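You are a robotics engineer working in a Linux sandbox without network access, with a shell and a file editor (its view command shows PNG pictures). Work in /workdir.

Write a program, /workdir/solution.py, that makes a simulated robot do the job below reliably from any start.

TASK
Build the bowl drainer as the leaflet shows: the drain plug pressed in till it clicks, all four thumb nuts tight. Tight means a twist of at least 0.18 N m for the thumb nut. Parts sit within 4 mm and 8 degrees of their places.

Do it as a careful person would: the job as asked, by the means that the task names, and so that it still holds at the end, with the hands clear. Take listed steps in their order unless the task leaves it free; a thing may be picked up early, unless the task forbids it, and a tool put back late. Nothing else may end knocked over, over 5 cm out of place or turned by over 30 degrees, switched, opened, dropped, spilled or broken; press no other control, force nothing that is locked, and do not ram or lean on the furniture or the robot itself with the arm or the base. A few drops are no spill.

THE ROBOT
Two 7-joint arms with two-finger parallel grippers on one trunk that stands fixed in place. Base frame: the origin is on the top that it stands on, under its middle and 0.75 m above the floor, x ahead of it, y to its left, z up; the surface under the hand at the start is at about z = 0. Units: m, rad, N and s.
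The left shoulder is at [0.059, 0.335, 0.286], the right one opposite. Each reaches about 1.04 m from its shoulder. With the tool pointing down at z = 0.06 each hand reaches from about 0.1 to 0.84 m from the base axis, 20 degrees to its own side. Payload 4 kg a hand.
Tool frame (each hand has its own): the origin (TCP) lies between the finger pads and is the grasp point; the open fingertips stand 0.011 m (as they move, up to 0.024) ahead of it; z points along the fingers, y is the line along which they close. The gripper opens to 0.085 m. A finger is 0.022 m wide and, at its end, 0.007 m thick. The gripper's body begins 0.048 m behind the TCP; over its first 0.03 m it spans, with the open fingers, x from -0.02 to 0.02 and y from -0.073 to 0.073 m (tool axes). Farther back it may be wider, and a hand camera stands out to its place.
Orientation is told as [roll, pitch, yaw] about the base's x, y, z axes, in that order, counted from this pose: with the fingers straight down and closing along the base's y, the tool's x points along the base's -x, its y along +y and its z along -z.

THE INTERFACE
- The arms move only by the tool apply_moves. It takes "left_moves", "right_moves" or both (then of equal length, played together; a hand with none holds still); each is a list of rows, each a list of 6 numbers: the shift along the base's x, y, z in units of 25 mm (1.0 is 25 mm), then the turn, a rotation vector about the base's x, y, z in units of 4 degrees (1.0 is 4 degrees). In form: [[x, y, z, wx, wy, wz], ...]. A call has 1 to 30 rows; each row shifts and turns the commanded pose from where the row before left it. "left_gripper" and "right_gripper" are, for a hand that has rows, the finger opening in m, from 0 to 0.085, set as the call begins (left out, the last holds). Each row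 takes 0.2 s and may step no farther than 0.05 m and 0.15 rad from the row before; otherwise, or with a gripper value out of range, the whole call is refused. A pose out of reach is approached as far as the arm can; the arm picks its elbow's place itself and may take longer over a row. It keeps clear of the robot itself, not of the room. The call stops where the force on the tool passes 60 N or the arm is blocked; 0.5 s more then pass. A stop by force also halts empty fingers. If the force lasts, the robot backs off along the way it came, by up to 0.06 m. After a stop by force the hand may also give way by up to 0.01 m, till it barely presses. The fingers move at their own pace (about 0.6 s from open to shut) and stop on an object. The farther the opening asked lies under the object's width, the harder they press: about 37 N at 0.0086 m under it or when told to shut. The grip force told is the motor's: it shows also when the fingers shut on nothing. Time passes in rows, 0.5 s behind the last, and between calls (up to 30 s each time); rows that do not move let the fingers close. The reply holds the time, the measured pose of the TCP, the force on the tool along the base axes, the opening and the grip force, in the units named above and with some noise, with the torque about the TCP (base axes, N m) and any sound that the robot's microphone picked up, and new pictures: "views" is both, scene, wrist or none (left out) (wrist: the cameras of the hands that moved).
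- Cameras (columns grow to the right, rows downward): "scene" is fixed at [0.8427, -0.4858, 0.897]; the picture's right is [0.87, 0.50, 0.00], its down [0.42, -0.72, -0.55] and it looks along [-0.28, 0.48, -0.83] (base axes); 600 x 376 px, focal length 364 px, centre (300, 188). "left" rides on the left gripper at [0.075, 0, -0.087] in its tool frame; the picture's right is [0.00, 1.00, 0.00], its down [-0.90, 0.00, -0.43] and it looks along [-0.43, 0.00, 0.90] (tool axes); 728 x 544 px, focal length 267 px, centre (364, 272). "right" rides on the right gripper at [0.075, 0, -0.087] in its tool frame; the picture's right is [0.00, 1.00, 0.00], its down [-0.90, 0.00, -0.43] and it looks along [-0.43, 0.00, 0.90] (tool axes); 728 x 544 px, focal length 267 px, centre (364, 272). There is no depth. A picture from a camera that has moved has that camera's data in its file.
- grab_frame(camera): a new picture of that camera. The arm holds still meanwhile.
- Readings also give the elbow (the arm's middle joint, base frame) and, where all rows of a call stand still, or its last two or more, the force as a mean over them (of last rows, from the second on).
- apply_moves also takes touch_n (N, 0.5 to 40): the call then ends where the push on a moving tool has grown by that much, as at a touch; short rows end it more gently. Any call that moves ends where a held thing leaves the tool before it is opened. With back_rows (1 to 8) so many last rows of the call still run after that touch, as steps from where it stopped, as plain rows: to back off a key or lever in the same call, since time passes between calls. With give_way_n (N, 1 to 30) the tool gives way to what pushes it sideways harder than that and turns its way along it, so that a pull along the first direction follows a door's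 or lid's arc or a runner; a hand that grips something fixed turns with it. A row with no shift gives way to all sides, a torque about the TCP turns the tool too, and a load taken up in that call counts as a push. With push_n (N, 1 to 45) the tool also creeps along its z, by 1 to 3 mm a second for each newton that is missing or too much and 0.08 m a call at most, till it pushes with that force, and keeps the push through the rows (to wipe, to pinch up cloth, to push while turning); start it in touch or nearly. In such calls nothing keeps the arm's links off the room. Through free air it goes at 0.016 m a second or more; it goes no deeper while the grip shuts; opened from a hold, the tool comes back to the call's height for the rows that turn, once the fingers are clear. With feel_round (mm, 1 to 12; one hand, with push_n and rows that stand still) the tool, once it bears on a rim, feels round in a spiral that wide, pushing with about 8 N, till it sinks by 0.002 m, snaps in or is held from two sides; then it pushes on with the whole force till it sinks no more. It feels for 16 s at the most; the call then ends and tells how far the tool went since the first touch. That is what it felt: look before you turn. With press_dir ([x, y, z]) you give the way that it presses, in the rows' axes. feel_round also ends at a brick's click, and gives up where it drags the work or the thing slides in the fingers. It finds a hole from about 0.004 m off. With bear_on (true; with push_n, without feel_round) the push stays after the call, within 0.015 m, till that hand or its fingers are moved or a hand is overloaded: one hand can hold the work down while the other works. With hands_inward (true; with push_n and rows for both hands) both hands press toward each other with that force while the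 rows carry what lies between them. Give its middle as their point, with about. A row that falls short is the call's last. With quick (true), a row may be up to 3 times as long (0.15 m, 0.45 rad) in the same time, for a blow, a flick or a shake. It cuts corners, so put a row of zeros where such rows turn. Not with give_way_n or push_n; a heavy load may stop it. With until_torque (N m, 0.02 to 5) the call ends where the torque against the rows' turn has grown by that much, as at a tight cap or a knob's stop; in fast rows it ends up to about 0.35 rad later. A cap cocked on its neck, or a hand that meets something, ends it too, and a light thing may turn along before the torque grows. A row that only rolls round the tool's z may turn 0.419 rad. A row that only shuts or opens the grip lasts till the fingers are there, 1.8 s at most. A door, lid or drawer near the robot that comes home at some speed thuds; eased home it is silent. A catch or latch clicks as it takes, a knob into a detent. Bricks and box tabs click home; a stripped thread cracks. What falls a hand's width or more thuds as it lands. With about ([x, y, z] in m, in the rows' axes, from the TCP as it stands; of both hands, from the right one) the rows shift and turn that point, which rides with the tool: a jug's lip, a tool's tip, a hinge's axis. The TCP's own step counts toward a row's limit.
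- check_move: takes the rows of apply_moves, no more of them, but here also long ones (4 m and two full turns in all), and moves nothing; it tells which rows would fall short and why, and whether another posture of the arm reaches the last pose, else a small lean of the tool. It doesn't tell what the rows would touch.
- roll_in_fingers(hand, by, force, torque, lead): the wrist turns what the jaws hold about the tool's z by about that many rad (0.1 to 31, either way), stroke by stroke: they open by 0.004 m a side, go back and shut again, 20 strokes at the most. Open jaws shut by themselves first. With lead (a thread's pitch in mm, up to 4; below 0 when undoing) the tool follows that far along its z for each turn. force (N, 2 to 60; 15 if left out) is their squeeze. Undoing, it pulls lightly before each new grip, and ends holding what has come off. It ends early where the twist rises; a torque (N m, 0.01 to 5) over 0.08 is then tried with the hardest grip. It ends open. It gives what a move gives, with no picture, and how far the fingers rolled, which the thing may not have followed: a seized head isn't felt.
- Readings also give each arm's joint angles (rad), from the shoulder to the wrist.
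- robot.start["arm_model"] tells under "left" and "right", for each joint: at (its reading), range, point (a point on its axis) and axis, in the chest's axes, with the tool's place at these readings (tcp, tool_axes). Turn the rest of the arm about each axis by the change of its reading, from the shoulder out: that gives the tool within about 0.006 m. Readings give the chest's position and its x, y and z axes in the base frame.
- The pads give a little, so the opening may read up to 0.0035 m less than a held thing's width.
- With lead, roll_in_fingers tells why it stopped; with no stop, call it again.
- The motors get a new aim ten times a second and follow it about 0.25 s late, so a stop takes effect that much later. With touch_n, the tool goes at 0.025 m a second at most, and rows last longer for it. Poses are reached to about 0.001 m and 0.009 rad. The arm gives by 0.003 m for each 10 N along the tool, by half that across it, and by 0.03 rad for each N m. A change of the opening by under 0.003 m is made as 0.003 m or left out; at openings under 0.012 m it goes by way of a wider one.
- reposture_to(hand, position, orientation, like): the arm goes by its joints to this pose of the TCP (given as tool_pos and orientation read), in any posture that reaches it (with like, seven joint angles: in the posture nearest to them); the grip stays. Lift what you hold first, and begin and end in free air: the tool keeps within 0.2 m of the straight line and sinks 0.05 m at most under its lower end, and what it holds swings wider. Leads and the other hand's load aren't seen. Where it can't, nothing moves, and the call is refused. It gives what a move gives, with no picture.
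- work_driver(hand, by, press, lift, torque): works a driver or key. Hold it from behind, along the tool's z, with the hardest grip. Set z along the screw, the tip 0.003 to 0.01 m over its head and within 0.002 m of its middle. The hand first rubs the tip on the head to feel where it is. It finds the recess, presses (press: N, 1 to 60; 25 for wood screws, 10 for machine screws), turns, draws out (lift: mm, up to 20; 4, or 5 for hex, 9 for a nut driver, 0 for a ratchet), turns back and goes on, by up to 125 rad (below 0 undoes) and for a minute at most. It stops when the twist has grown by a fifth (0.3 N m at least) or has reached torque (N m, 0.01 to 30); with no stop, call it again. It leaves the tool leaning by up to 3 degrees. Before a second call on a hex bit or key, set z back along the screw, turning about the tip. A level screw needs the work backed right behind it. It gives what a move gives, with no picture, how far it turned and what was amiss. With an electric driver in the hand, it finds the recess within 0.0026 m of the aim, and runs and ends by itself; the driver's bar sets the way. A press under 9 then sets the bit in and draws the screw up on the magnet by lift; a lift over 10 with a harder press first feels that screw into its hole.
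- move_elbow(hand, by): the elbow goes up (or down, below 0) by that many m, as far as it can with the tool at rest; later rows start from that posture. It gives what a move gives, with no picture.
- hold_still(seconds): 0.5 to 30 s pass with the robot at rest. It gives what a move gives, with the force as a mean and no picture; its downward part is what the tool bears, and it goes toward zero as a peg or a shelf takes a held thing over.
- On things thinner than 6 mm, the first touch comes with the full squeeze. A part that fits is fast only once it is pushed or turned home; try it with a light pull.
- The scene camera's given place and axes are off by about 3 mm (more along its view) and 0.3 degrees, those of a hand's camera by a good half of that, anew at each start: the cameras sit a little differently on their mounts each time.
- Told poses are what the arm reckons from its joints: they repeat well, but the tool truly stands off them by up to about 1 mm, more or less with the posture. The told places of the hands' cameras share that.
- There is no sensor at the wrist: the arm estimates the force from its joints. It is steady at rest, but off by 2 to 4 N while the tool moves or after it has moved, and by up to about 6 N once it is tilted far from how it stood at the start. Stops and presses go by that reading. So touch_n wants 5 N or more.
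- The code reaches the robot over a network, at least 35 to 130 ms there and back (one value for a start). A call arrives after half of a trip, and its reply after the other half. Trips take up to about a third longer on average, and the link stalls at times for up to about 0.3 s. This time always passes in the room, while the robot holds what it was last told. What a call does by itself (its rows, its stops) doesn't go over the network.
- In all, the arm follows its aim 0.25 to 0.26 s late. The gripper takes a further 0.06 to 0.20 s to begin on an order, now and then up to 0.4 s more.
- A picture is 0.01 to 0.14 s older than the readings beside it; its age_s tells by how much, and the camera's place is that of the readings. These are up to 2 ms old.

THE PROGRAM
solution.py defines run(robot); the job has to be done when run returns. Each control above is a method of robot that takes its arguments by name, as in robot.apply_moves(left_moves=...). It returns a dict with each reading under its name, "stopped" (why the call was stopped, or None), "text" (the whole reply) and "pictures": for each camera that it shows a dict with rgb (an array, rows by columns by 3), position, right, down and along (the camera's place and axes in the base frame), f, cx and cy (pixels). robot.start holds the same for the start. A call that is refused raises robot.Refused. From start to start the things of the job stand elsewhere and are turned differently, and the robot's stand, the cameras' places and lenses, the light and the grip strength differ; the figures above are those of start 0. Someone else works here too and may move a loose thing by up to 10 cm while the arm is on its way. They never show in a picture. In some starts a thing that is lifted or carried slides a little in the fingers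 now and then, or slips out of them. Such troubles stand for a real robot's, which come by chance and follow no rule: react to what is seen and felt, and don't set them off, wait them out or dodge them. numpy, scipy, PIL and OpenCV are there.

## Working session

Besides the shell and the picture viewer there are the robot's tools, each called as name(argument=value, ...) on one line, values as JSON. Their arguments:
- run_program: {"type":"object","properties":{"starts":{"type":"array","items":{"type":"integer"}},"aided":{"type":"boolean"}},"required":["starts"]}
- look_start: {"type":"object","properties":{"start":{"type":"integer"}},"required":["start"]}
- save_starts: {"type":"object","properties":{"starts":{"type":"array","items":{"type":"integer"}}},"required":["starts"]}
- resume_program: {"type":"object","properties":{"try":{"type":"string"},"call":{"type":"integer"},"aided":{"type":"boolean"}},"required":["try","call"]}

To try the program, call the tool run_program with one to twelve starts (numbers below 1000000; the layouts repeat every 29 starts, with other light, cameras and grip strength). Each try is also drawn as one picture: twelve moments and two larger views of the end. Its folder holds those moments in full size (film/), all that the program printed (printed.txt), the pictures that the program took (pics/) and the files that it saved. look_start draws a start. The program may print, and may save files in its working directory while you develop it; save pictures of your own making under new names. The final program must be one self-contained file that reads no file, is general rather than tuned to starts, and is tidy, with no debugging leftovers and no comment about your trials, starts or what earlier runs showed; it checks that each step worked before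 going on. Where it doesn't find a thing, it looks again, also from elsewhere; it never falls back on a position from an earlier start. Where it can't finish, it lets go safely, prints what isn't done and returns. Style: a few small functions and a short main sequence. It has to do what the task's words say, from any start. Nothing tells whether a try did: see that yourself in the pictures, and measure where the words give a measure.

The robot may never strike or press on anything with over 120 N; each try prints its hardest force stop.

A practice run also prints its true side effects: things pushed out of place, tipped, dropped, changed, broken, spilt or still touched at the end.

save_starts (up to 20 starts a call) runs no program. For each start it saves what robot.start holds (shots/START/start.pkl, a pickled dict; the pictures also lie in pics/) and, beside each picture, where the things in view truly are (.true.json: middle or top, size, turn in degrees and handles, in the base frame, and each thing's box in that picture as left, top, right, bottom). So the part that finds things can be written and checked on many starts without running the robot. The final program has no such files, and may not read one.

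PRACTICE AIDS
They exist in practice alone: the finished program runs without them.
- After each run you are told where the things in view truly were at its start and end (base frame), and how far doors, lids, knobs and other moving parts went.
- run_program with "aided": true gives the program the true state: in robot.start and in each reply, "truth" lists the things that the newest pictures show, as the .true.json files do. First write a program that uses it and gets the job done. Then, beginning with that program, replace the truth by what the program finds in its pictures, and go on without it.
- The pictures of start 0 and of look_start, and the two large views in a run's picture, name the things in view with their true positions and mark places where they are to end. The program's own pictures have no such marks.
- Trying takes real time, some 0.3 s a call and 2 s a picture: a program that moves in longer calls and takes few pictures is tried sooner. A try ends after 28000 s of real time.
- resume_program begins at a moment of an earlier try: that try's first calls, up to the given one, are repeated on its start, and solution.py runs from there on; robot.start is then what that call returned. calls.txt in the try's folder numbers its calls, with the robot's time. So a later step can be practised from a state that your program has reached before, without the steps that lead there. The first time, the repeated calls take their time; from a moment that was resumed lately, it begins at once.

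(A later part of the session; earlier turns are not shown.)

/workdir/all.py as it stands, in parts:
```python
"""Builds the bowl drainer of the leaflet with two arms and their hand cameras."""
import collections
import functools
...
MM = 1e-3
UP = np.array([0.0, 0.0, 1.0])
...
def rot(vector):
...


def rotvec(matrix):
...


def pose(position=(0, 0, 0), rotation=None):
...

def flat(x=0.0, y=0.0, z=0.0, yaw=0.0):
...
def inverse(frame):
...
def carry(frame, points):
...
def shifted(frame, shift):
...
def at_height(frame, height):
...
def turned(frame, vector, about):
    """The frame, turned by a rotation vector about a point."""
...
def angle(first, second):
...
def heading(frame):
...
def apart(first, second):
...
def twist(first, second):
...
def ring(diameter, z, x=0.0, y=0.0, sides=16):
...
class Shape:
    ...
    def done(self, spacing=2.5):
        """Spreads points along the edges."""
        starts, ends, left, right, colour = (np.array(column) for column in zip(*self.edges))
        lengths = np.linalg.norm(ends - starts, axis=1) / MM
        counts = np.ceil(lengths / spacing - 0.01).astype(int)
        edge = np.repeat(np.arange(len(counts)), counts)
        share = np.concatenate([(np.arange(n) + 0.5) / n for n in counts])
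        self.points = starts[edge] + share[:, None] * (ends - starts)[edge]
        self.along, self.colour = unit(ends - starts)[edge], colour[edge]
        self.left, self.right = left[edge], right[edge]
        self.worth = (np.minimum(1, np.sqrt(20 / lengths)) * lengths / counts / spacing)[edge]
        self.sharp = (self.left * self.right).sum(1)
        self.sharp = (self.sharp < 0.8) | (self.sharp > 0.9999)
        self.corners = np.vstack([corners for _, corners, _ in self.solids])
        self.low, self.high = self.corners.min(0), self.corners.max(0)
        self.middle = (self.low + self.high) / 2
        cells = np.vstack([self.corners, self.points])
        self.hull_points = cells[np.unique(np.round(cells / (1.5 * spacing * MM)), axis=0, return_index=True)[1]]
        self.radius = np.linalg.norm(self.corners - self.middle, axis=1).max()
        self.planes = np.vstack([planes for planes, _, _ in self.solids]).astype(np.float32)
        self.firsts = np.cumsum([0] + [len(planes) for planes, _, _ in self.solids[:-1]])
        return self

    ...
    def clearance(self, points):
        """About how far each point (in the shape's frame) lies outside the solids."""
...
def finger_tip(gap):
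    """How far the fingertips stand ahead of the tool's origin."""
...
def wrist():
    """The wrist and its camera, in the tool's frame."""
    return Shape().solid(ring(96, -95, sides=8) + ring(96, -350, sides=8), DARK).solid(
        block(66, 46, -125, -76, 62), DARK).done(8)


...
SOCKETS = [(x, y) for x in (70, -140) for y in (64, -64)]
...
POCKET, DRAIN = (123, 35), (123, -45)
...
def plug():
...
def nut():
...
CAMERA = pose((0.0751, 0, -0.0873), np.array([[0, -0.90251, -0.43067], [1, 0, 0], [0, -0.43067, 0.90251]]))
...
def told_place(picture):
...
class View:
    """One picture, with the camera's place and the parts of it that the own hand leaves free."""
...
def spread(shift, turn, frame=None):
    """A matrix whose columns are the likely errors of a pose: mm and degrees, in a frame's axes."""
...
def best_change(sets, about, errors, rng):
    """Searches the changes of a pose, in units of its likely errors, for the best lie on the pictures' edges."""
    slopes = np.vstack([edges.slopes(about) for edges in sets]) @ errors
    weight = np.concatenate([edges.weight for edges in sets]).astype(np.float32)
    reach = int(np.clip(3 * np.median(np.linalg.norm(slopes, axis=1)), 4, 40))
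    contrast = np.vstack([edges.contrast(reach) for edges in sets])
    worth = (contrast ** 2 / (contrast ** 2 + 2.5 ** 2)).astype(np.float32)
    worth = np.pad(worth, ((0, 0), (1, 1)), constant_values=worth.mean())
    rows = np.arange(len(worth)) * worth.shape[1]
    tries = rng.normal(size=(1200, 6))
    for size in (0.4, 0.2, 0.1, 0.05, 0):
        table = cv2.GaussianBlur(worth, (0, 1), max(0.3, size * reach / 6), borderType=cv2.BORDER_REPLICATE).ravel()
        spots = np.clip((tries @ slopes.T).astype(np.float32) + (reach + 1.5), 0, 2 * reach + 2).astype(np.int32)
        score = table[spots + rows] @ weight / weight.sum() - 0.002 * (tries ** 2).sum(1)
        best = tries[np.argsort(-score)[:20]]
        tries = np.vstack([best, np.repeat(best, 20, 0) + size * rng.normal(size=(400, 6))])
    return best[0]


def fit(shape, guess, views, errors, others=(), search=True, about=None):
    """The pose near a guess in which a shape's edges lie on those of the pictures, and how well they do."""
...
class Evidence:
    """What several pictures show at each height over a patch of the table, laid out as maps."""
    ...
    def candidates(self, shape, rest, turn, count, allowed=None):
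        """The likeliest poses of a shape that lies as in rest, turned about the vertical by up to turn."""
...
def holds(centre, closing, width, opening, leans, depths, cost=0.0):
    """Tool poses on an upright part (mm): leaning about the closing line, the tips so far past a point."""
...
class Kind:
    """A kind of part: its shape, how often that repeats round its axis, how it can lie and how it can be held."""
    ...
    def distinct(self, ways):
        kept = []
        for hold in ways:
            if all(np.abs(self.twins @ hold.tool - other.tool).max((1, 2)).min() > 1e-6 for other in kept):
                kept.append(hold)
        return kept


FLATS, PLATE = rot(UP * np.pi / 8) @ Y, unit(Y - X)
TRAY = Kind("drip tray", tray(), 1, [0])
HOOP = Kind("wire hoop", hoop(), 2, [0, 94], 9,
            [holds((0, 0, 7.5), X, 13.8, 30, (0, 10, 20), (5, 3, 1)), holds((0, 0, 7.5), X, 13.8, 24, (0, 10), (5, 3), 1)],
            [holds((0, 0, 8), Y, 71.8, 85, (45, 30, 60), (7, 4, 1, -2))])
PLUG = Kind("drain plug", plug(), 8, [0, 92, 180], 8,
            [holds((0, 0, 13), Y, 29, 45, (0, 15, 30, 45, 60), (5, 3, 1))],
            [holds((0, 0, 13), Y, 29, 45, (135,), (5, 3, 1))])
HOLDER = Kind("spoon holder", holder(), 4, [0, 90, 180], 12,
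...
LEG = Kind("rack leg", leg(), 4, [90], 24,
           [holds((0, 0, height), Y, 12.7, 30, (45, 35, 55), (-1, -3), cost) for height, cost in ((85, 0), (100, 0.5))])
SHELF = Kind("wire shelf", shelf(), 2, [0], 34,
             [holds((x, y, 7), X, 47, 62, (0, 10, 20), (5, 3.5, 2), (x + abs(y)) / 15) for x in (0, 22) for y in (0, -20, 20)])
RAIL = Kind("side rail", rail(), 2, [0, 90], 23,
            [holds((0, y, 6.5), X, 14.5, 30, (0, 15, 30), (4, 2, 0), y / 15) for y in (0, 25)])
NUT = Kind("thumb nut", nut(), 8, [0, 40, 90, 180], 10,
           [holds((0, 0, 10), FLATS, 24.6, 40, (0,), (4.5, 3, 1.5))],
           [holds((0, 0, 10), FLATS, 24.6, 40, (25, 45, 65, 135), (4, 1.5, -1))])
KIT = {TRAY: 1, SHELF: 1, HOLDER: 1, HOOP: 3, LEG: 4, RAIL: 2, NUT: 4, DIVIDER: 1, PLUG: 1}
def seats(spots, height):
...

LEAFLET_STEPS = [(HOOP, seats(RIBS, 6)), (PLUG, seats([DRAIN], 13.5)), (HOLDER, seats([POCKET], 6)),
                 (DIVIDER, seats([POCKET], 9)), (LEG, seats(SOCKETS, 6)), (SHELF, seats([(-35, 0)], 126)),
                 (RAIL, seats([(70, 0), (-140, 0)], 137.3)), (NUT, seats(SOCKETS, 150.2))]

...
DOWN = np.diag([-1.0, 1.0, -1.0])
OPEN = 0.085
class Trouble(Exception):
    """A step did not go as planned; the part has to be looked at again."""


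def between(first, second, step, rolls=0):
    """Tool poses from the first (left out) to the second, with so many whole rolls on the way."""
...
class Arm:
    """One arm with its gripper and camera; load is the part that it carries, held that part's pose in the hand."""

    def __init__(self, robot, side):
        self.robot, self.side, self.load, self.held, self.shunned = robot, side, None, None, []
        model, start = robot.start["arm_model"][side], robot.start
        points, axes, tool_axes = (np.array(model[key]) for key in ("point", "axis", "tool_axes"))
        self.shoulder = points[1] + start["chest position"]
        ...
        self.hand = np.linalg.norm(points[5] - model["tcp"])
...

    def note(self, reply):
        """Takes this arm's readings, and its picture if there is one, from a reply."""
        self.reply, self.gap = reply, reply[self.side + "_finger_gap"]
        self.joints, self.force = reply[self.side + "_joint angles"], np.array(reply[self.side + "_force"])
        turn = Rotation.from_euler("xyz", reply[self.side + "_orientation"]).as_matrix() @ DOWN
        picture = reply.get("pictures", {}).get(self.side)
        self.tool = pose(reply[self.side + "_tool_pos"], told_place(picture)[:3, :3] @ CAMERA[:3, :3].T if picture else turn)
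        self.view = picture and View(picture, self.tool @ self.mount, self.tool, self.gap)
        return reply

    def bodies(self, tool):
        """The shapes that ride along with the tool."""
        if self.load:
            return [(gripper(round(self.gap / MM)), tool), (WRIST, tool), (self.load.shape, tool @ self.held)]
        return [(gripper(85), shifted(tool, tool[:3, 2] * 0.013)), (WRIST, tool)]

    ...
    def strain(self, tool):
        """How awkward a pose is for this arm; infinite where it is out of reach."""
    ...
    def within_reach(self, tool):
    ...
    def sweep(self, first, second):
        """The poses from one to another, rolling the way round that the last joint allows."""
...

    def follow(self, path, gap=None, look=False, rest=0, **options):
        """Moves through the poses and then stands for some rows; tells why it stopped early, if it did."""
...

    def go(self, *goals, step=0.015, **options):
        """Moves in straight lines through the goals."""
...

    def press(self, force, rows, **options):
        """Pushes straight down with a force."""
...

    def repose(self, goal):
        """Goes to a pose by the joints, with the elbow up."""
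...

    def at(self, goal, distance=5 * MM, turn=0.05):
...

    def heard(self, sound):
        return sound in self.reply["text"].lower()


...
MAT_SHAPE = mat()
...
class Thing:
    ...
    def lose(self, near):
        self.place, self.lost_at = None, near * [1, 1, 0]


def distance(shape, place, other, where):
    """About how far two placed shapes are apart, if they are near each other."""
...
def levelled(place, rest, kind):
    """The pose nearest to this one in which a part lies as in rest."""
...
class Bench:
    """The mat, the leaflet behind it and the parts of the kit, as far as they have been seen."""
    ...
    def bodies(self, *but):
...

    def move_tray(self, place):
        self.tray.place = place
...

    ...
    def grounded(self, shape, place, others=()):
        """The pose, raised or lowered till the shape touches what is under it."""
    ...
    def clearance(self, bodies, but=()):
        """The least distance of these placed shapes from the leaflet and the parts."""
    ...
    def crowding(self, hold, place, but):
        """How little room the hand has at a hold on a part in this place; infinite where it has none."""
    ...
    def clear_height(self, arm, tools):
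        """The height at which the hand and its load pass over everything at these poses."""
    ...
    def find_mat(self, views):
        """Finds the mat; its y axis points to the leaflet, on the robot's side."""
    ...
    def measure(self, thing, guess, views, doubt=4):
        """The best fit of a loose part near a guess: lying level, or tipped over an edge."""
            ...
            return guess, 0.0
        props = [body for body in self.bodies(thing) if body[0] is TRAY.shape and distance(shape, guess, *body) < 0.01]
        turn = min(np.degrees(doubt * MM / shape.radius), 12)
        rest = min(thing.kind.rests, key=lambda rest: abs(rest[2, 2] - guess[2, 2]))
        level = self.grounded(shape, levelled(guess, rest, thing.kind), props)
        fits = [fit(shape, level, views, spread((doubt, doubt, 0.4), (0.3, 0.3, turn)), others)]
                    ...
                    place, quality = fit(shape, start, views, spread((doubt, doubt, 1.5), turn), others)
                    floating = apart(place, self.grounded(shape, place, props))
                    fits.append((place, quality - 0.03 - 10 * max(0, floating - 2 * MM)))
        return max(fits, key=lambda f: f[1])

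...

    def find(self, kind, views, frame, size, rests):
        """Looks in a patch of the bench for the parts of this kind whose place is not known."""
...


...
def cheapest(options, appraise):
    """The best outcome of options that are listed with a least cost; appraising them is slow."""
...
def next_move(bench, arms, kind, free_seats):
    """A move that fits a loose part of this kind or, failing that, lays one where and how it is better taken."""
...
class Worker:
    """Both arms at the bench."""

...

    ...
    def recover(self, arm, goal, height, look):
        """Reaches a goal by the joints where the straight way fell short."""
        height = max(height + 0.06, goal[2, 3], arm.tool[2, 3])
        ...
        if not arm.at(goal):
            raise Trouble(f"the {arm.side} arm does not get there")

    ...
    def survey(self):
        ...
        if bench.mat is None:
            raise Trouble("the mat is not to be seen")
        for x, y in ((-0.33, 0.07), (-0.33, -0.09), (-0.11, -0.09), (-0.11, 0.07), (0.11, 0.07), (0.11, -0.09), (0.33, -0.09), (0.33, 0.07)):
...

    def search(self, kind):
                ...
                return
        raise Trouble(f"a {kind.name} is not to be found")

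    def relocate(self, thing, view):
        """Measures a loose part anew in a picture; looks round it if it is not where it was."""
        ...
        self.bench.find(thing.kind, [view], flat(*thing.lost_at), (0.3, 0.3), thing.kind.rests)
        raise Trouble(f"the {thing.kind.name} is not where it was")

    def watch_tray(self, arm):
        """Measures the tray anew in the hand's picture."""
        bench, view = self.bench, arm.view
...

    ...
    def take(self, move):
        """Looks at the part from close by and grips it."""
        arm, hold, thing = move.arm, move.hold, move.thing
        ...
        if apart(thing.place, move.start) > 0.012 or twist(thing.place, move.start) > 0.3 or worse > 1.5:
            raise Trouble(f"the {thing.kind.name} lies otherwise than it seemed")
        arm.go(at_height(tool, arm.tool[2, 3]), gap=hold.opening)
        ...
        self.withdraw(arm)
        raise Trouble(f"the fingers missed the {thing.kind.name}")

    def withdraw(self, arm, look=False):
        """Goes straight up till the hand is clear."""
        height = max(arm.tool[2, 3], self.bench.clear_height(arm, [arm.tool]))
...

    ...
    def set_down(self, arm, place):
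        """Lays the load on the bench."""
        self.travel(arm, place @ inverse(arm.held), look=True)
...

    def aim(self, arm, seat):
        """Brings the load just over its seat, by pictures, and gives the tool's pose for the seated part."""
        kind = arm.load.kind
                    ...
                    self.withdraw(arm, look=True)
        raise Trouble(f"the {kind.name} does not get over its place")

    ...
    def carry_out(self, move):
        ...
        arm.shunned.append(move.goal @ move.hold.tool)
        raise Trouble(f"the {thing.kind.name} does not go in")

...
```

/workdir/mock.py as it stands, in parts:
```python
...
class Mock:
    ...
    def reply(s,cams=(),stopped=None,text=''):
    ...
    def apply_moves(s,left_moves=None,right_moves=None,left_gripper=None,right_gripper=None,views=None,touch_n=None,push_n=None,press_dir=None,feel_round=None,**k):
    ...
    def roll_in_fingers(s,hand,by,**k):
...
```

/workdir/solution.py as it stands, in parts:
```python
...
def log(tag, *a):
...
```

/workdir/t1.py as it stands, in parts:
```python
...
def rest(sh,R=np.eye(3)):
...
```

```bash
cd /workdir; cp -r src src_006; python3 - <<'EOF'
import re
def sub(path, old, new, count=1):
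    s = open(path).read()
    assert s.count(old) >= 1, (path, old)
    open(path, 'w').write(s.replace(old, new, count))

# shapes: core points
sub('src/b_shape.py', '''        self.hull_points = cells[np.unique(np.round(cells / (1.5 * spacing * MM)), axis=0, return_index=True)[1]]
''', '''        cells = cells[np.unique(np.round(cells / (1.5 * spacing * MM)), axis=0, return_index=True)[1]]
        self.probes = np.vstack([cells] + [(corners[::3] + corners.mean(0)) / 2 for _, corners, _ in self.solids])
''')
for f in ('src/h_world.py',):
    s = open(f).read().replace('hull_points', 'probes'); open(f, 'w').write(s)
sub('src/c_parts.py', 'ring(96, -95, sides=8) + ring(96, -350, sides=8)', 'ring(100, -95, sides=8) + ring(122, -130, sides=8) + ring(122, -350, sides=8)')

# kinds
sub('src/f_kinds.py', '''PLUG = Kind("drain plug", plug(), 8, [0, 92, 180], 8,
            [holds((0, 0, 13), Y, 29, 45, (0, 15, 30, 45, 60), (5, 3, 1))],
            [holds((0, 0, 13), Y, 29, 45, (135,), (5, 3, 1))])''', '''PLUG = Kind("drain plug", plug(), 8, [0, 93.6, 180], 8,
            [holds((0, 0, 15), Y, 28.6, 45, (0, 15, 30, 45, 60), (4, 2))],
            [holds((0, 0, 15), Y, 28.6, 45, (135,), (4, 2))])''')
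sub('src/f_kinds.py', 'holds((0, 0, 7.5), X, 13.8, 30, (0, 10, 20), (5, 3, 1)), holds((0, 0, 7.5), X, 13.8, 24, (0, 10), (5, 3), 1)',
    'holds((0, 0, 7.5), X, 13.9, 30, (0, 10, 20), (5, 3, 1)), holds((0, 0, 7.5), X, 13.9, 22, (0, 10), (5, 3), 1)')
sub('src/f_kinds.py', '''           [holds((0, 0, height), Y, 12.7, 30, (45, 35, 55), (-1, -3), cost) for height, cost in ((85, 0), (100, 0.5))])''',
 '''           [holds((0, 0, height), Y, 13, opening, (45, 35, 55), (-1, -3), cost)
            for height, opening, cost in ((85, 30, 0), (100, 30, 0.5), (85, 20, 1.5), (105, 20, 2))])''')
sub('src/f_kinds.py', '''            [holds((0, y, 6.5), X, 14.5, 30, (0, 15, 30), (4, 2, 0), y / 15) for y in (0, 25)])''',
 '''            [holds((0, y, 6.5), X, 14.5, opening, (0, 15, 30), (4, 2, 0), cost)
             for y, opening, cost in ((0, 30, 0), (25, 30, 1.7), (0, 22, 1.5), (25, 22, 3))])''')
sub('src/f_kinds.py', '''NUT = Kind("thumb nut", nut(), 8, [0, 40, 90, 180], 10,
           [holds((0, 0, 10), FLATS, 24.6, 40, (0,), (4.5, 3, 1.5))],
           [holds((0, 0, 10), FLATS, 24.6, 40, (25, 45, 65, 135), (4, 1.5, -1))])''', '''NUT = Kind("thumb nut", nut(), 8, [0, 40, 90, 180], 9,
           [holds((0, 0, 10), FLATS, 25.2, 40, (0,), (4.5, 3, 1.5))],
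           [holds((0, 0, 10), FLATS, 25.2, 40, (25, 45, 65, 135), (4, 1.5, -1))])''')
sub('src/f_kinds.py', '''            if all(np.abs(self.twins @ hold.tool - other.tool).max((1, 2)).min() > 1e-6 for other in kept):''',
 '''            if all(hold.opening != other.opening or np.abs(self.twins @ hold.tool - other.tool).max((1, 2)).min() > 1e-6 for other in kept):''')
sub('src/f_kinds.py', 'seats([DRAIN], 13.5)', 'seats([DRAIN], 10)')
sub('src/f_kinds.py', '(SHELF, seats([(-35, 0)], 126))', '(SHELF, seats([(-35, 0)], 127.2))')
sub('src/f_kinds.py', '137.3)), (NUT, seats(SOCKETS, 150.2))]', '138.4)), (NUT, seats(SOCKETS, 151.3))]')

# arm
sub('src/g_arm.py', '''    """A step did not go as planned; the part has to be looked at again."""
''', '''    """A step did not go as planned and has to be begun again."""


class Stuck(Exception):
    """The job cannot be finished."""


def plumb(position, tool):
    """The pose at a position with the fingers straight down, turned like the tool."""
    return pose(position, rot(UP * heading(tool[:3, :3] @ DOWN)) @ DOWN)
''')
sub('src/g_arm.py', '''    """One arm with its gripper and camera; load is the part that it carries, held that part's pose in the hand."""

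    def __init__(self, robot, side):
        self.robot, self.side, self.load, self.held, self.shunned = robot, side, None, None, []
''', '''    """One arm with its gripper and camera.

    load is the part that it carries, source where that came from and grip the opening on it;
    gripped is the part's pose in the hand as it was taken, held the same as it was last seen.
    """

    def __init__(self, robot, side):
        self.robot, self.side, self.shunned, self.clicks = robot, side, [], 0
        self.load = self.source = self.grip = self.gripped = self.held = None
''')
s = open('src/g_arm.py').read()
a = s.index('    def note(self, reply):'); b = s.index('    def bodies(self, tool):')
s = s[:a] + '''    def note(self, reply):
        """Takes this arm's readings, and its picture if there is one, from a reply; gives the reason for a stop."""
        self.gap, self.joints = reply[self.side + "_finger_gap"], reply[self.side + "_joint angles"]
        turn = Rotation.from_euler("xyz", reply[self.side + "_orientation"]).as_matrix() @ DOWN
        picture, stopped = reply.get("pictures", {}).get(self.side), reply.get("stopped") or ""
        self.tool = pose(reply[self.side + "_tool_pos"], told_place(picture)[:3, :3] @ CAMERA[:3, :3].T if picture else turn)
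        self.view = picture and View(picture, self.tool @ self.mount, self.tool, self.gap)
        self.clicks += "click" in reply.get("text", "")
        if self.load and ("left the tool" in stopped or self.gap < max(self.grip - 6 * MM, self.grip / 3)):
            thing, self.load = self.load, None
            thing.lose(self.tool[:3, 3])
            raise Trouble(f"the {thing.kind.name} slipped out of the fingers")
        return stopped

''' + s[b:]
a = s.index('    def follow(self'); b = s.index('    def go(self')
s = s[:a] + '''    def follow(self, path, gap=None, look=False, rest=0, **feeling):
        """Moves through the poses and then stands for some rows; tells whether what it was to feel for ended that."""
        rows = [np.r_[(b - a)[:3, 3] / 0.025, np.degrees(rotvec(b[:3, :3] @ a[:3, :3].T)) / 4].tolist()
                for a, b in zip([self.tool] + path, path)] + [[0.0] * 6] * (rest + look)
        options = {} if gap is None else {self.side + "_gripper": float(np.clip(gap, 0, OPEN))}
        for first in range(0, len(rows), 30):
            if look and first + 30 >= len(rows):
                options["views"] = "wrist"
            stopped = self.note(self.robot.apply_moves(**{self.side + "_moves": rows[first:first + 30]}, **options, **feeling))
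            if stopped and (not feeling or "blocked" in stopped):
                self.shunned += [self.tool] + path[-1:]
                raise Trouble(f"the {self.side} arm was stopped: {stopped}")
            if stopped:
                return True
        return False

''' + s[b:]
sub_old = '''    def repose(self, goal):'''
s = s.replace(sub_old, '''    def roll_room(self, way):
        """How far the last joint can still roll the tool, forwards (1) or backwards (-1)."""
        return 2.8 + way * self.spin * self.joints[6]

    def roll(self, start, turn, **options):
        """Sets the fingers, goes to a pose close by and there rolls about the tool's own axis."""
        turns = np.linspace(0, turn, int(abs(turn) / 0.41) + 2)[1:]
        return self.follow([self.tool] + between(self.tool, start, 5 * MM) + [start @ flat(yaw=yaw) for yaw in turns], **options)

''' + sub_old)
a = s.index('''
    def heard(self, sound):''')
s = s[:a]
open('src/g_arm.py', 'w').write(s)

# world
sub('src/h_world.py', '''        self.place, self.lost_at = None, near * [1, 1, 0]''', '''        self.place, self.seat, self.lost_at = None, None, near * [1, 1, 0]''')
sub('src/h_world.py', '''    def move_tray(self, place):''', '''    def empty_seats(self, kind, seats):
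        taken = [thing.seat for thing in self.things if thing.kind is kind and thing.seat is not None]
        return [seat for seat in seats if all(apart(seat, other) > MM for other in taken)]

    def move_tray(self, place):''')
sub('src/h_world.py', '''        props = [body for body in self.bodies(thing) if body[0] is TRAY.shape and distance(shape, guess, *body) < 0.01]
''', '''        props = [body for body in others if distance(shape, guess, *body) < 6 * MM]
''')
sub('src/h_world.py', '''levelled(guess, rest, thing.kind), props)''', '''levelled(guess, rest, thing.kind), [body for body in props if body[0] is TRAY.shape])''')
sub('src/h_world.py', '''                    floating = apart(place, self.grounded(shape, place, props))
''', '''                    floating = min(apart(place, self.grounded(shape, place, under)) for under in (props, []))
''')
s = open('src/h_world.py').read()
a = s.index('    def find(self, kind, views')
s = s[:a] + '''    def find(self, kind, views, frame, size, least=0.5):
        """Looks in a patch of the bench for the parts of this kind whose place is not known."""
        missing, rests = self.missing(kind), kind.rests
        if not missing:
            return
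        evidence = Evidence(views, self.bodies(), frame, size)
        guesses = sorted(((score, guess, rest is not rests[0]) for rest in rests for score, guess in evidence.candidates(
            kind.shape, rest, 2 * np.pi / (kind.repeats if abs(rest[2, 2]) > 0.999 else 1), len(missing) + 4, self.on_table)),
            key=lambda guess: -guess[0])[:2 * len(missing) + 2 * len(rests)]
        fits = [(place, quality - 0.04 * odd) for score, guess, odd in guesses if score > 0.55 * guesses[0][0]
                for place, quality in [self.measure(missing[0], guess, views)]]
        log("find", kind.name, [(round(float(s), 2), round(float(q), 2), (carry(p, kind.shape.middle) / MM).round().astype(int).tolist(), round(np.degrees(angle(p[:3, 2], UP)))) for (s, _, _), (p, q) in zip(guesses, fits) if q > 0.3])
        for place, quality in sorted(fits, key=lambda f: -f[1]):
            if missing and quality > least and self.clearance([(kind.shape, place)]) > -2.5 * MM:
                missing.pop().place = place
'''
open('src/h_world.py', 'w').write(s)
EOF
cat > src/j_work.py <<'EOF'


# ---------------------------------------------------------------- the work

LEAD = 1.0 * MM / (2 * np.pi)  # how far a nut sinks for each rad
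FREE_RUN = 30.0  # rad that a nut surely turns before it bears on the rail
TIGHT = 0.26  # N m


class Worker:
    """Both arms at the bench."""

    def __init__(self, robot):
        self.robot, self.bench = robot, Bench()
        self.arms = [Arm(robot, side) for side in ("left", "right")]

    def travel(self, arm, goal, **options):
        """Parks the other arm and goes up and over everything, to the goal or as near above it as is clear."""
        self.park(but=arm)
        self.pass_over(arm, goal, **options)

    def park(self, but=None):
        for arm in self.arms:
            if arm is not but and not arm.at(arm.parking, 0.05, 4):
                self.pass_over(arm, arm.parking)
        return True

    def pass_over(self, arm, goal, look=False, gap=None):
        goal = arm.within_reach(at_height(goal, max(goal[2, 3], self.bench.clear_height(arm, [goal]))))
        height = 0.0
        for _ in range(3):
            way = arm.sweep(*(at_height(end, max(end[2, 3], height)) for end in (arm.tool, goal)))
            height = max(height, self.bench.clear_height(arm, way))
        arm.follow(between(arm.tool, way[0], 0.02) + way + way[-1:] + between(way[-1], goal, 0.025), gap, look)
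        if not arm.at(goal):
            log("short", arm.side)
            self.go_round(arm, goal, max(height + 0.06, goal[2, 3], arm.tool[2, 3]), look)

    @staticmethod
    def go_round(arm, goal, height, look):
        """Reaches a goal by the joints where the straight way fell short."""
        arm.shunned.append(goal)
        arm.go(arm.within_reach(at_height(arm.tool, height)))
        arm.repose(arm.within_reach(at_height(goal, height)))
        arm.go(goal, look=look)
        if not arm.at(goal):
            raise Trouble(f"the {arm.side} arm does not get there")

    def withdraw(self, arm, **options):
        """Goes straight up till the hand is clear."""
        height = max(arm.tool[2, 3], self.bench.clear_height(arm, [arm.tool]))
        arm.go(shifted(arm.tool, UP * 0.012), arm.within_reach(at_height(arm.tool, height + 5 * MM)), **options)

    def look_at(self, point, height):
        """The pictures (one or none) of a point of the bench, from about so high above it."""
        def appraise(cost, arm, tool):
            return cost + 40 * max(0, self.bench.clear_height(arm, [tool]) - tool[2, 3]), (arm, tool)
        options, arms = [], [arm for arm in self.arms if arm.load] or self.arms
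        for arm, yaw, lean in itertools.product(arms, np.arange(12) * np.pi / 6, (0, 0.3)):
            turn = rot(UP * yaw) @ DOWN @ rot(Y * lean)
            tool = pose(point - turn @ carry(CAMERA, np.array([0, -0.3, 1]) * height), turn)
            options.append((arm.strain(tool) + 3 * lean + apart(tool, arm.tool) + 0.3 * twist(tool, arm.tool), arm, tool))
        choice = cheapest(options, appraise)[1]
        if choice is None:
            return []
        self.travel(*choice, look=True, gap=None if choice[0].load else OPEN)
        return [choice[0].view]

    def survey(self):
        """Looks the bench over and finds the parts, the plainly seen ones first."""
        bench, scene = self.bench, self.robot.start["pictures"]["scene"]
        far, near = [View(scene, told_place(scene))] + [arm.view for arm in self.arms if arm.view], []
        bench.find_mat(far)
        for side in (0.2, -0.2):
            if bench.mat is None:
                far += self.look_at(np.array([0.55, side, 0]), 0.45)
                bench.find_mat(far)
        if bench.mat is None:
            raise Trouble("the mat is not to be seen")
        for column, x in enumerate((-0.33, -0.11, 0.11, 0.33)):
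            for y in (0.07, -0.09)[::(-1) ** column]:
                near += self.look_at(carry(bench.mat, (x, y, 0)), 0.27)
        bench.mat = fit(MAT_SHAPE, bench.mat, near or far, spread((3, 3, 0), (0, 0, 0.4)))[0]
        for least, kind in itertools.product((0.63, 0.5), KIT):
            bench.find(kind, far + near, bench.mat, (1.1, 0.56), least)
        return True

    def search(self, kind):
        """Looks from place to place till all parts of this kind are found."""
        bench, views = self.bench, []
        spots = list(carry(bench.mat, [(x, y, 0) for x in np.arange(0.42, -0.43, -0.14) for y in (0.11, -0.02, -0.15)]))
        for thing in bench.missing(kind):
            if thing.lost_at is not None:
                spots = [thing.lost_at] + sorted(spots, key=lambda spot: np.linalg.norm(spot - thing.lost_at))
        for (height, least), spot in itertools.product(((0.18, 0.5), (0.13, 0.42)), spots):
            if not bench.missing(kind):
                return
            views = views[-2:] + self.look_at(spot, height + kind.shape.radius)
            bench.find(kind, views, flat(*spot), (0.28, 0.28), least)
        if bench.missing(kind):
            raise Stuck(f"a {kind.name} is not to be found")

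    def relocate(self, thing, view):
        """Measures a loose part anew in a picture; looks round it if it does not clearly lie as it did."""
        before = thing.place
        place, quality = self.bench.measure(thing, before, [view])
        log("relocate", thing, place, quality)
        if quality < 0.58:
            thing.lose(thing.middle)
            self.bench.find(thing.kind, [view], flat(*thing.lost_at), (0.3, 0.3), max(0.45, quality + 0.03))
            if thing.place is not None:
                place = min((thing.place @ twin for twin in thing.kind.twins), key=lambda twin: twist(twin, before))
            elif quality < 0.45:
                raise Trouble(f"the {thing.kind.name} is not where it was")
        thing.place = place

    def watch_tray(self, arm):
        """Measures the tray anew in the hand's picture."""
        bench, tray = self.bench, self.bench.tray
        others = bench.bodies(tray) + arm.bodies(arm.tool)[2:]
        for errors in (spread((2, 2, 0.6), (0.15, 0.15, 0.6)), spread((8, 8, 0.6), (0.15, 0.15, 2.5))):
            place, quality = fit(TRAY.shape, tray.place, [arm.view], errors, others)
            log("tray", tray, place, quality)
            if quality > 0.5:
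                return bench.move_tray(place)
        before = tray.place
        views = [arm.view] + self.look_at(tray.middle, 0.32)
        bench.find_tray(views, before)

    @staticmethod
    def watch_load(arm):
        """Measures in the hand's picture how the part lies in the fingers; tells whether it is seen there."""
        pinch = carry(arm.tool, (0, 0, finger_tip(arm.gap) - 4 * MM))
        (still, as_gripped), (slid, as_slid) = (
            fit(arm.load.shape, arm.tool @ arm.gripped, [arm.view], spread(*errors, arm.tool), about=pinch)
            for errors in (((1.2, 0.4, 0.3), (0.5, 0.4, 0.5)), ((3, 0.5, 4), (0.7, 5, 0.7))))
        log("load", arm, ((still, as_gripped), (slid, as_slid)))
        if as_slid > max(as_gripped + 0.12, 0.35):
            arm.gripped = arm.held = inverse(arm.tool) @ slid
        elif as_gripped > 0.3:
            arm.held = inverse(arm.tool) @ still
        return as_gripped > 0.3 or as_slid > 0.35

    def take(self, move):
        """Looks at the part from close by and grips it."""
        arm, hold, thing = move.arm, move.hold, move.thing
        thing.place = move.start
        self.travel(arm, move.start @ hold.tool, gap=OPEN, look=True)
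        self.relocate(thing, arm.view)
        tool = thing.place @ hold.tool
        worse = self.bench.crowding(hold, thing.place, [thing]) - self.bench.crowding(hold, move.start, [thing])
        if apart(thing.place, move.start) > 0.012 or twist(thing.place, move.start) > 0.3 or worse > 1.5:
            raise Trouble(f"the {thing.kind.name} lies otherwise than it seemed")
        arm.go(at_height(tool, arm.tool[2, 3]), gap=hold.opening)
        arm.go(tool, step=5 * MM, touch_n=9)
        if arm.at(tool, 2.5 * MM):
            arm.follow([], gap=hold.width - 9 * MM, rest=1)
            if max(hold.width - 4.5 * MM, hold.width / 2) < arm.gap < hold.width + 2.5 * MM:
                arm.load, arm.source, arm.grip, thing.place = thing, thing.place, arm.gap, None
                arm.gripped = arm.held = inverse(hold.tool)
                return
            arm.follow([], gap=hold.opening, rest=1)
        arm.shunned.append(tool)
        self.withdraw(arm)
        raise Trouble(f"the fingers missed the {thing.kind.name}")

    @staticmethod
    def let_go(arm, **options):
        arm.load.place, arm.load = arm.tool @ arm.held, None
        arm.follow([], gap=arm.grip + 11 * MM, rest=1, **options)

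    def set_down(self, arm, place):
        """Lays the load on the bench."""
        self.travel(arm, place @ inverse(arm.held), look=True)
        self.watch_load(arm)
        tool = self.bench.grounded(arm.load.shape, place) @ inverse(arm.held)
        arm.go(at_height(tool, arm.tool[2, 3]), shifted(tool, -UP * 2 * MM), step=3 * MM, touch_n=6)
        self.let_go(arm)
        self.withdraw(arm)

    def aim(self, arm, seat):
        """Brings the load just over its seat, by pictures, and gives the tool's pose for the seated part."""
        bench, kind = self.bench, arm.load.kind
        self.travel(arm, bench.tray.place @ seat @ inverse(arm.held), look=True)
        for _ in range(5):
            seen = self.watch_load(arm)
            self.watch_tray(arm)
            home = bench.tray.place @ seat @ inverse(arm.held)
            if not seen or bench.clearance(arm.bodies(home)[:2]) < -3 * MM:
                raise Trouble(f"the {kind.name} is held badly")
            hover = shifted(home, UP * (kind.entry + 7 * MM))
            aside = apart(at_height(hover, arm.tool[2, 3]), arm.tool)
            if aside < 3.5 * MM and arm.at(hover, 0.02):
                return home
            if aside > 0.012 and not arm.at(arm.within_reach(at_height(hover, arm.tool[2, 3])), 0.012):
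                self.travel(arm, home, look=True)
            elif arm.go(at_height(hover, max(arm.tool[2, 3] - 2 * aside, hover[2, 3])), hover, step=5 * MM, touch_n=9, look=True):
                self.withdraw(arm, look=True)
        raise Trouble(f"the {kind.name} does not get over its place")

    @staticmethod
    def insert(arm, home):
        """Lowers the load into its seat and presses it home (a nut: onto its thread); tells whether it went all the way."""
        kind = arm.load.kind
        force, slack = {PLUG: (35, 3.5 * MM), NUT: (6, 7 * MM)}.get(kind, (15, 3.5 * MM))
        arm.go(shifted(home, UP * (kind.entry + 5 * MM)), step=8 * MM)
        arm.go(shifted(home, UP * (kind.entry + 4 * MM)), shifted(home, -UP * 2 * MM), step=3 * MM, touch_n=7)
        log("lowered", arm, home)
        if arm.tool[2, 3] - home[2, 3] > slack:
            arm.press(max(force, 9), 3, feel_round=4)
            log("felt", arm, home)
        arm.press(force, 5)
        log("pressed", arm, home)
        return arm.tool[2, 3] - home[2, 3] < slack

    def click_in(self, arm, thing):
        """Presses on the plug's top with the shut fingertips."""
        top = carry(thing.place, UP * thing.shape.high[2]) + UP * finger_tip(0)
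        tool = min((pose(top, rot(UP * yaw) @ DOWN) for yaw in np.arange(12) * np.pi / 6),
                   key=lambda tool: arm.strain(tool) + twist(tool, arm.tool))
        self.travel(arm, tool, gap=0)
        arm.go(shifted(tool, -UP * 2 * MM), step=4 * MM, touch_n=7)
        log("lowered", arm, tool)
        arm.press(42, 10)
        log("pressed", arm, tool)
        self.withdraw(arm)

    def screw_on(self, arm):
        """Starts a nut in the grip that brought it, runs it down in long strokes and tightens it; tells whether it is tight."""
        start, axis, done = arm.tool, (arm.tool @ arm.held)[:3, 3], arm.roll_room(1)
        arm.follow([shifted(turned(start, -UP * turn, axis), -UP * turn * LEAD) for turn in np.linspace(0, done, int(done / 0.13) + 2)[1:]])
        over = (arm.tool @ arm.held)[:3, 3] + UP * (6 * MM + finger_tip(arm.gap) + done * LEAD)
        self.let_go(arm)
        while True:
            arm.roll(plumb(over - UP * done * LEAD, arm.tool), -arm.roll_room(-1))
            stroke = min(arm.roll_room(1), FREE_RUN - done)
            if stroke < 0.5:
                break
            done = FREE_RUN if arm.roll(arm.tool, stroke, gap=arm.grip - 3 * MM, until_torque=0.15) else done + stroke
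            log("stroke", arm, plumb(over, arm.tool))
            arm.follow([], gap=arm.grip + 11 * MM, rest=1)
        return any("torque" in arm.note(self.robot.roll_in_fingers(hand=arm.side, by=19, force=20, torque=TIGHT, lead=1.0))
                   for _ in range(2))

    def inspect(self, thing, views):
        """Checks in pictures, if need be from elsewhere too, that a fitted part sits where it belongs."""
        for again in (False, True):
            views = self.look_at(thing.middle, 0.12 + thing.shape.radius) if again else views
            place, quality = fit(thing.shape, thing.place, views, spread((1.5, 1.5, 2), 1.5), self.bench.bodies(thing))
            log("inspect", thing, place, quality)
            off = np.linalg.norm(carry(place, thing.shape.middle) - thing.middle) > 4 * MM or angle(place[:3, 2], UP) > 0.12
            if quality > 0.3 and not (off and quality > 0.5) or not views:
                return
        thing.lose(thing.middle)
        thing.place = place if quality > 0.5 else None
        raise Trouble(f"the {thing.kind.name} does not sit right")

    def mount(self, move):
        """Puts the load into its seat, makes it fast and checks it."""
        arm, thing, clicks = move.arm, move.thing, move.arm.clicks
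        seat = inverse(self.bench.tray.place) @ move.goal
        for _ in range(3):
            if self.insert(arm, self.aim(arm, seat)):
                break
            self.withdraw(arm)
        else:
            arm.shunned.append(move.goal @ move.hold.tool)
            raise Trouble(f"the {thing.kind.name} does not go in")
        fast = self.screw_on(arm) if thing.kind is NUT else self.let_go(arm, look=True)
        views, thing.seat = [arm.view] if arm.view else [], seat
        self.withdraw(arm, look=True)
        views.append(arm.view)
        self.watch_tray(arm)
        self.inspect(thing, views)
        if thing.kind is PLUG and arm.clicks == clicks:
            self.click_in(arm, thing)
        if thing.kind is PLUG and arm.clicks == clicks or thing.kind is NUT and not fast:
            thing.lose(thing.middle)
            raise Trouble(f"the {thing.kind.name} is not fast")

    def fit_next(self, kind, seats):
        """Makes one move with a part of this kind; tells whether all its seats are filled."""
        for wanted in (TRAY, kind):
            self.search(wanted)
        move = next_move(self.bench, self.arms, kind, self.bench.empty_seats(kind, seats))
        self.take(move)
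        if move.seat is None:
            self.set_down(move.arm, move.goal)
        else:
            self.mount(move)
        return not self.bench.empty_seats(kind, seats)

    def persist(self, tries, step, *arguments):
        """Repeats a step, each time with empty hands, till it tells that it is through."""
        for _ in range(tries):
            try:
                for arm in self.arms:
                    if arm.load:
                        self.set_down(arm, arm.source)
                if step(*arguments):
                    return
            except (Trouble, self.robot.Refused) as trouble:
                print(f"Once more, as {trouble}.")
        raise Stuck("the same step went wrong too often")


def run(robot):
    worker = Worker(robot)
    try:
        worker.persist(3, worker.survey)
        for kind, places in LEAFLET_STEPS:
            worker.persist(8 + 3 * len(places), worker.fit_next, kind, places)
            print(f"Fitted: {len(places)} x {kind.name}.")
    except Stuck as reason:
        left = [kind.name for kind, places in LEAFLET_STEPS if worker.bench.empty_seats(kind, places)]
        print(f"Stopped, as {reason}. Not fitted: {', '.join(left)}.")
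    with contextlib.suppress(Stuck):
        worker.persist(3, worker.park)
EOF
sed -i 's/^import collections$/import collections\nimport contextlib/' src/a_geom.py; grep -n hull_points src/*.py *.py | grep -v "^all.py\|^solution.py" | cut -c1-120
```

```text
t3.py:11:print([ (n,len(s.hull_points),len(s.planes)) for n,s in [('g',gripper(30)),('w',WRIST)]+[(k.name,k.shape) for k
```

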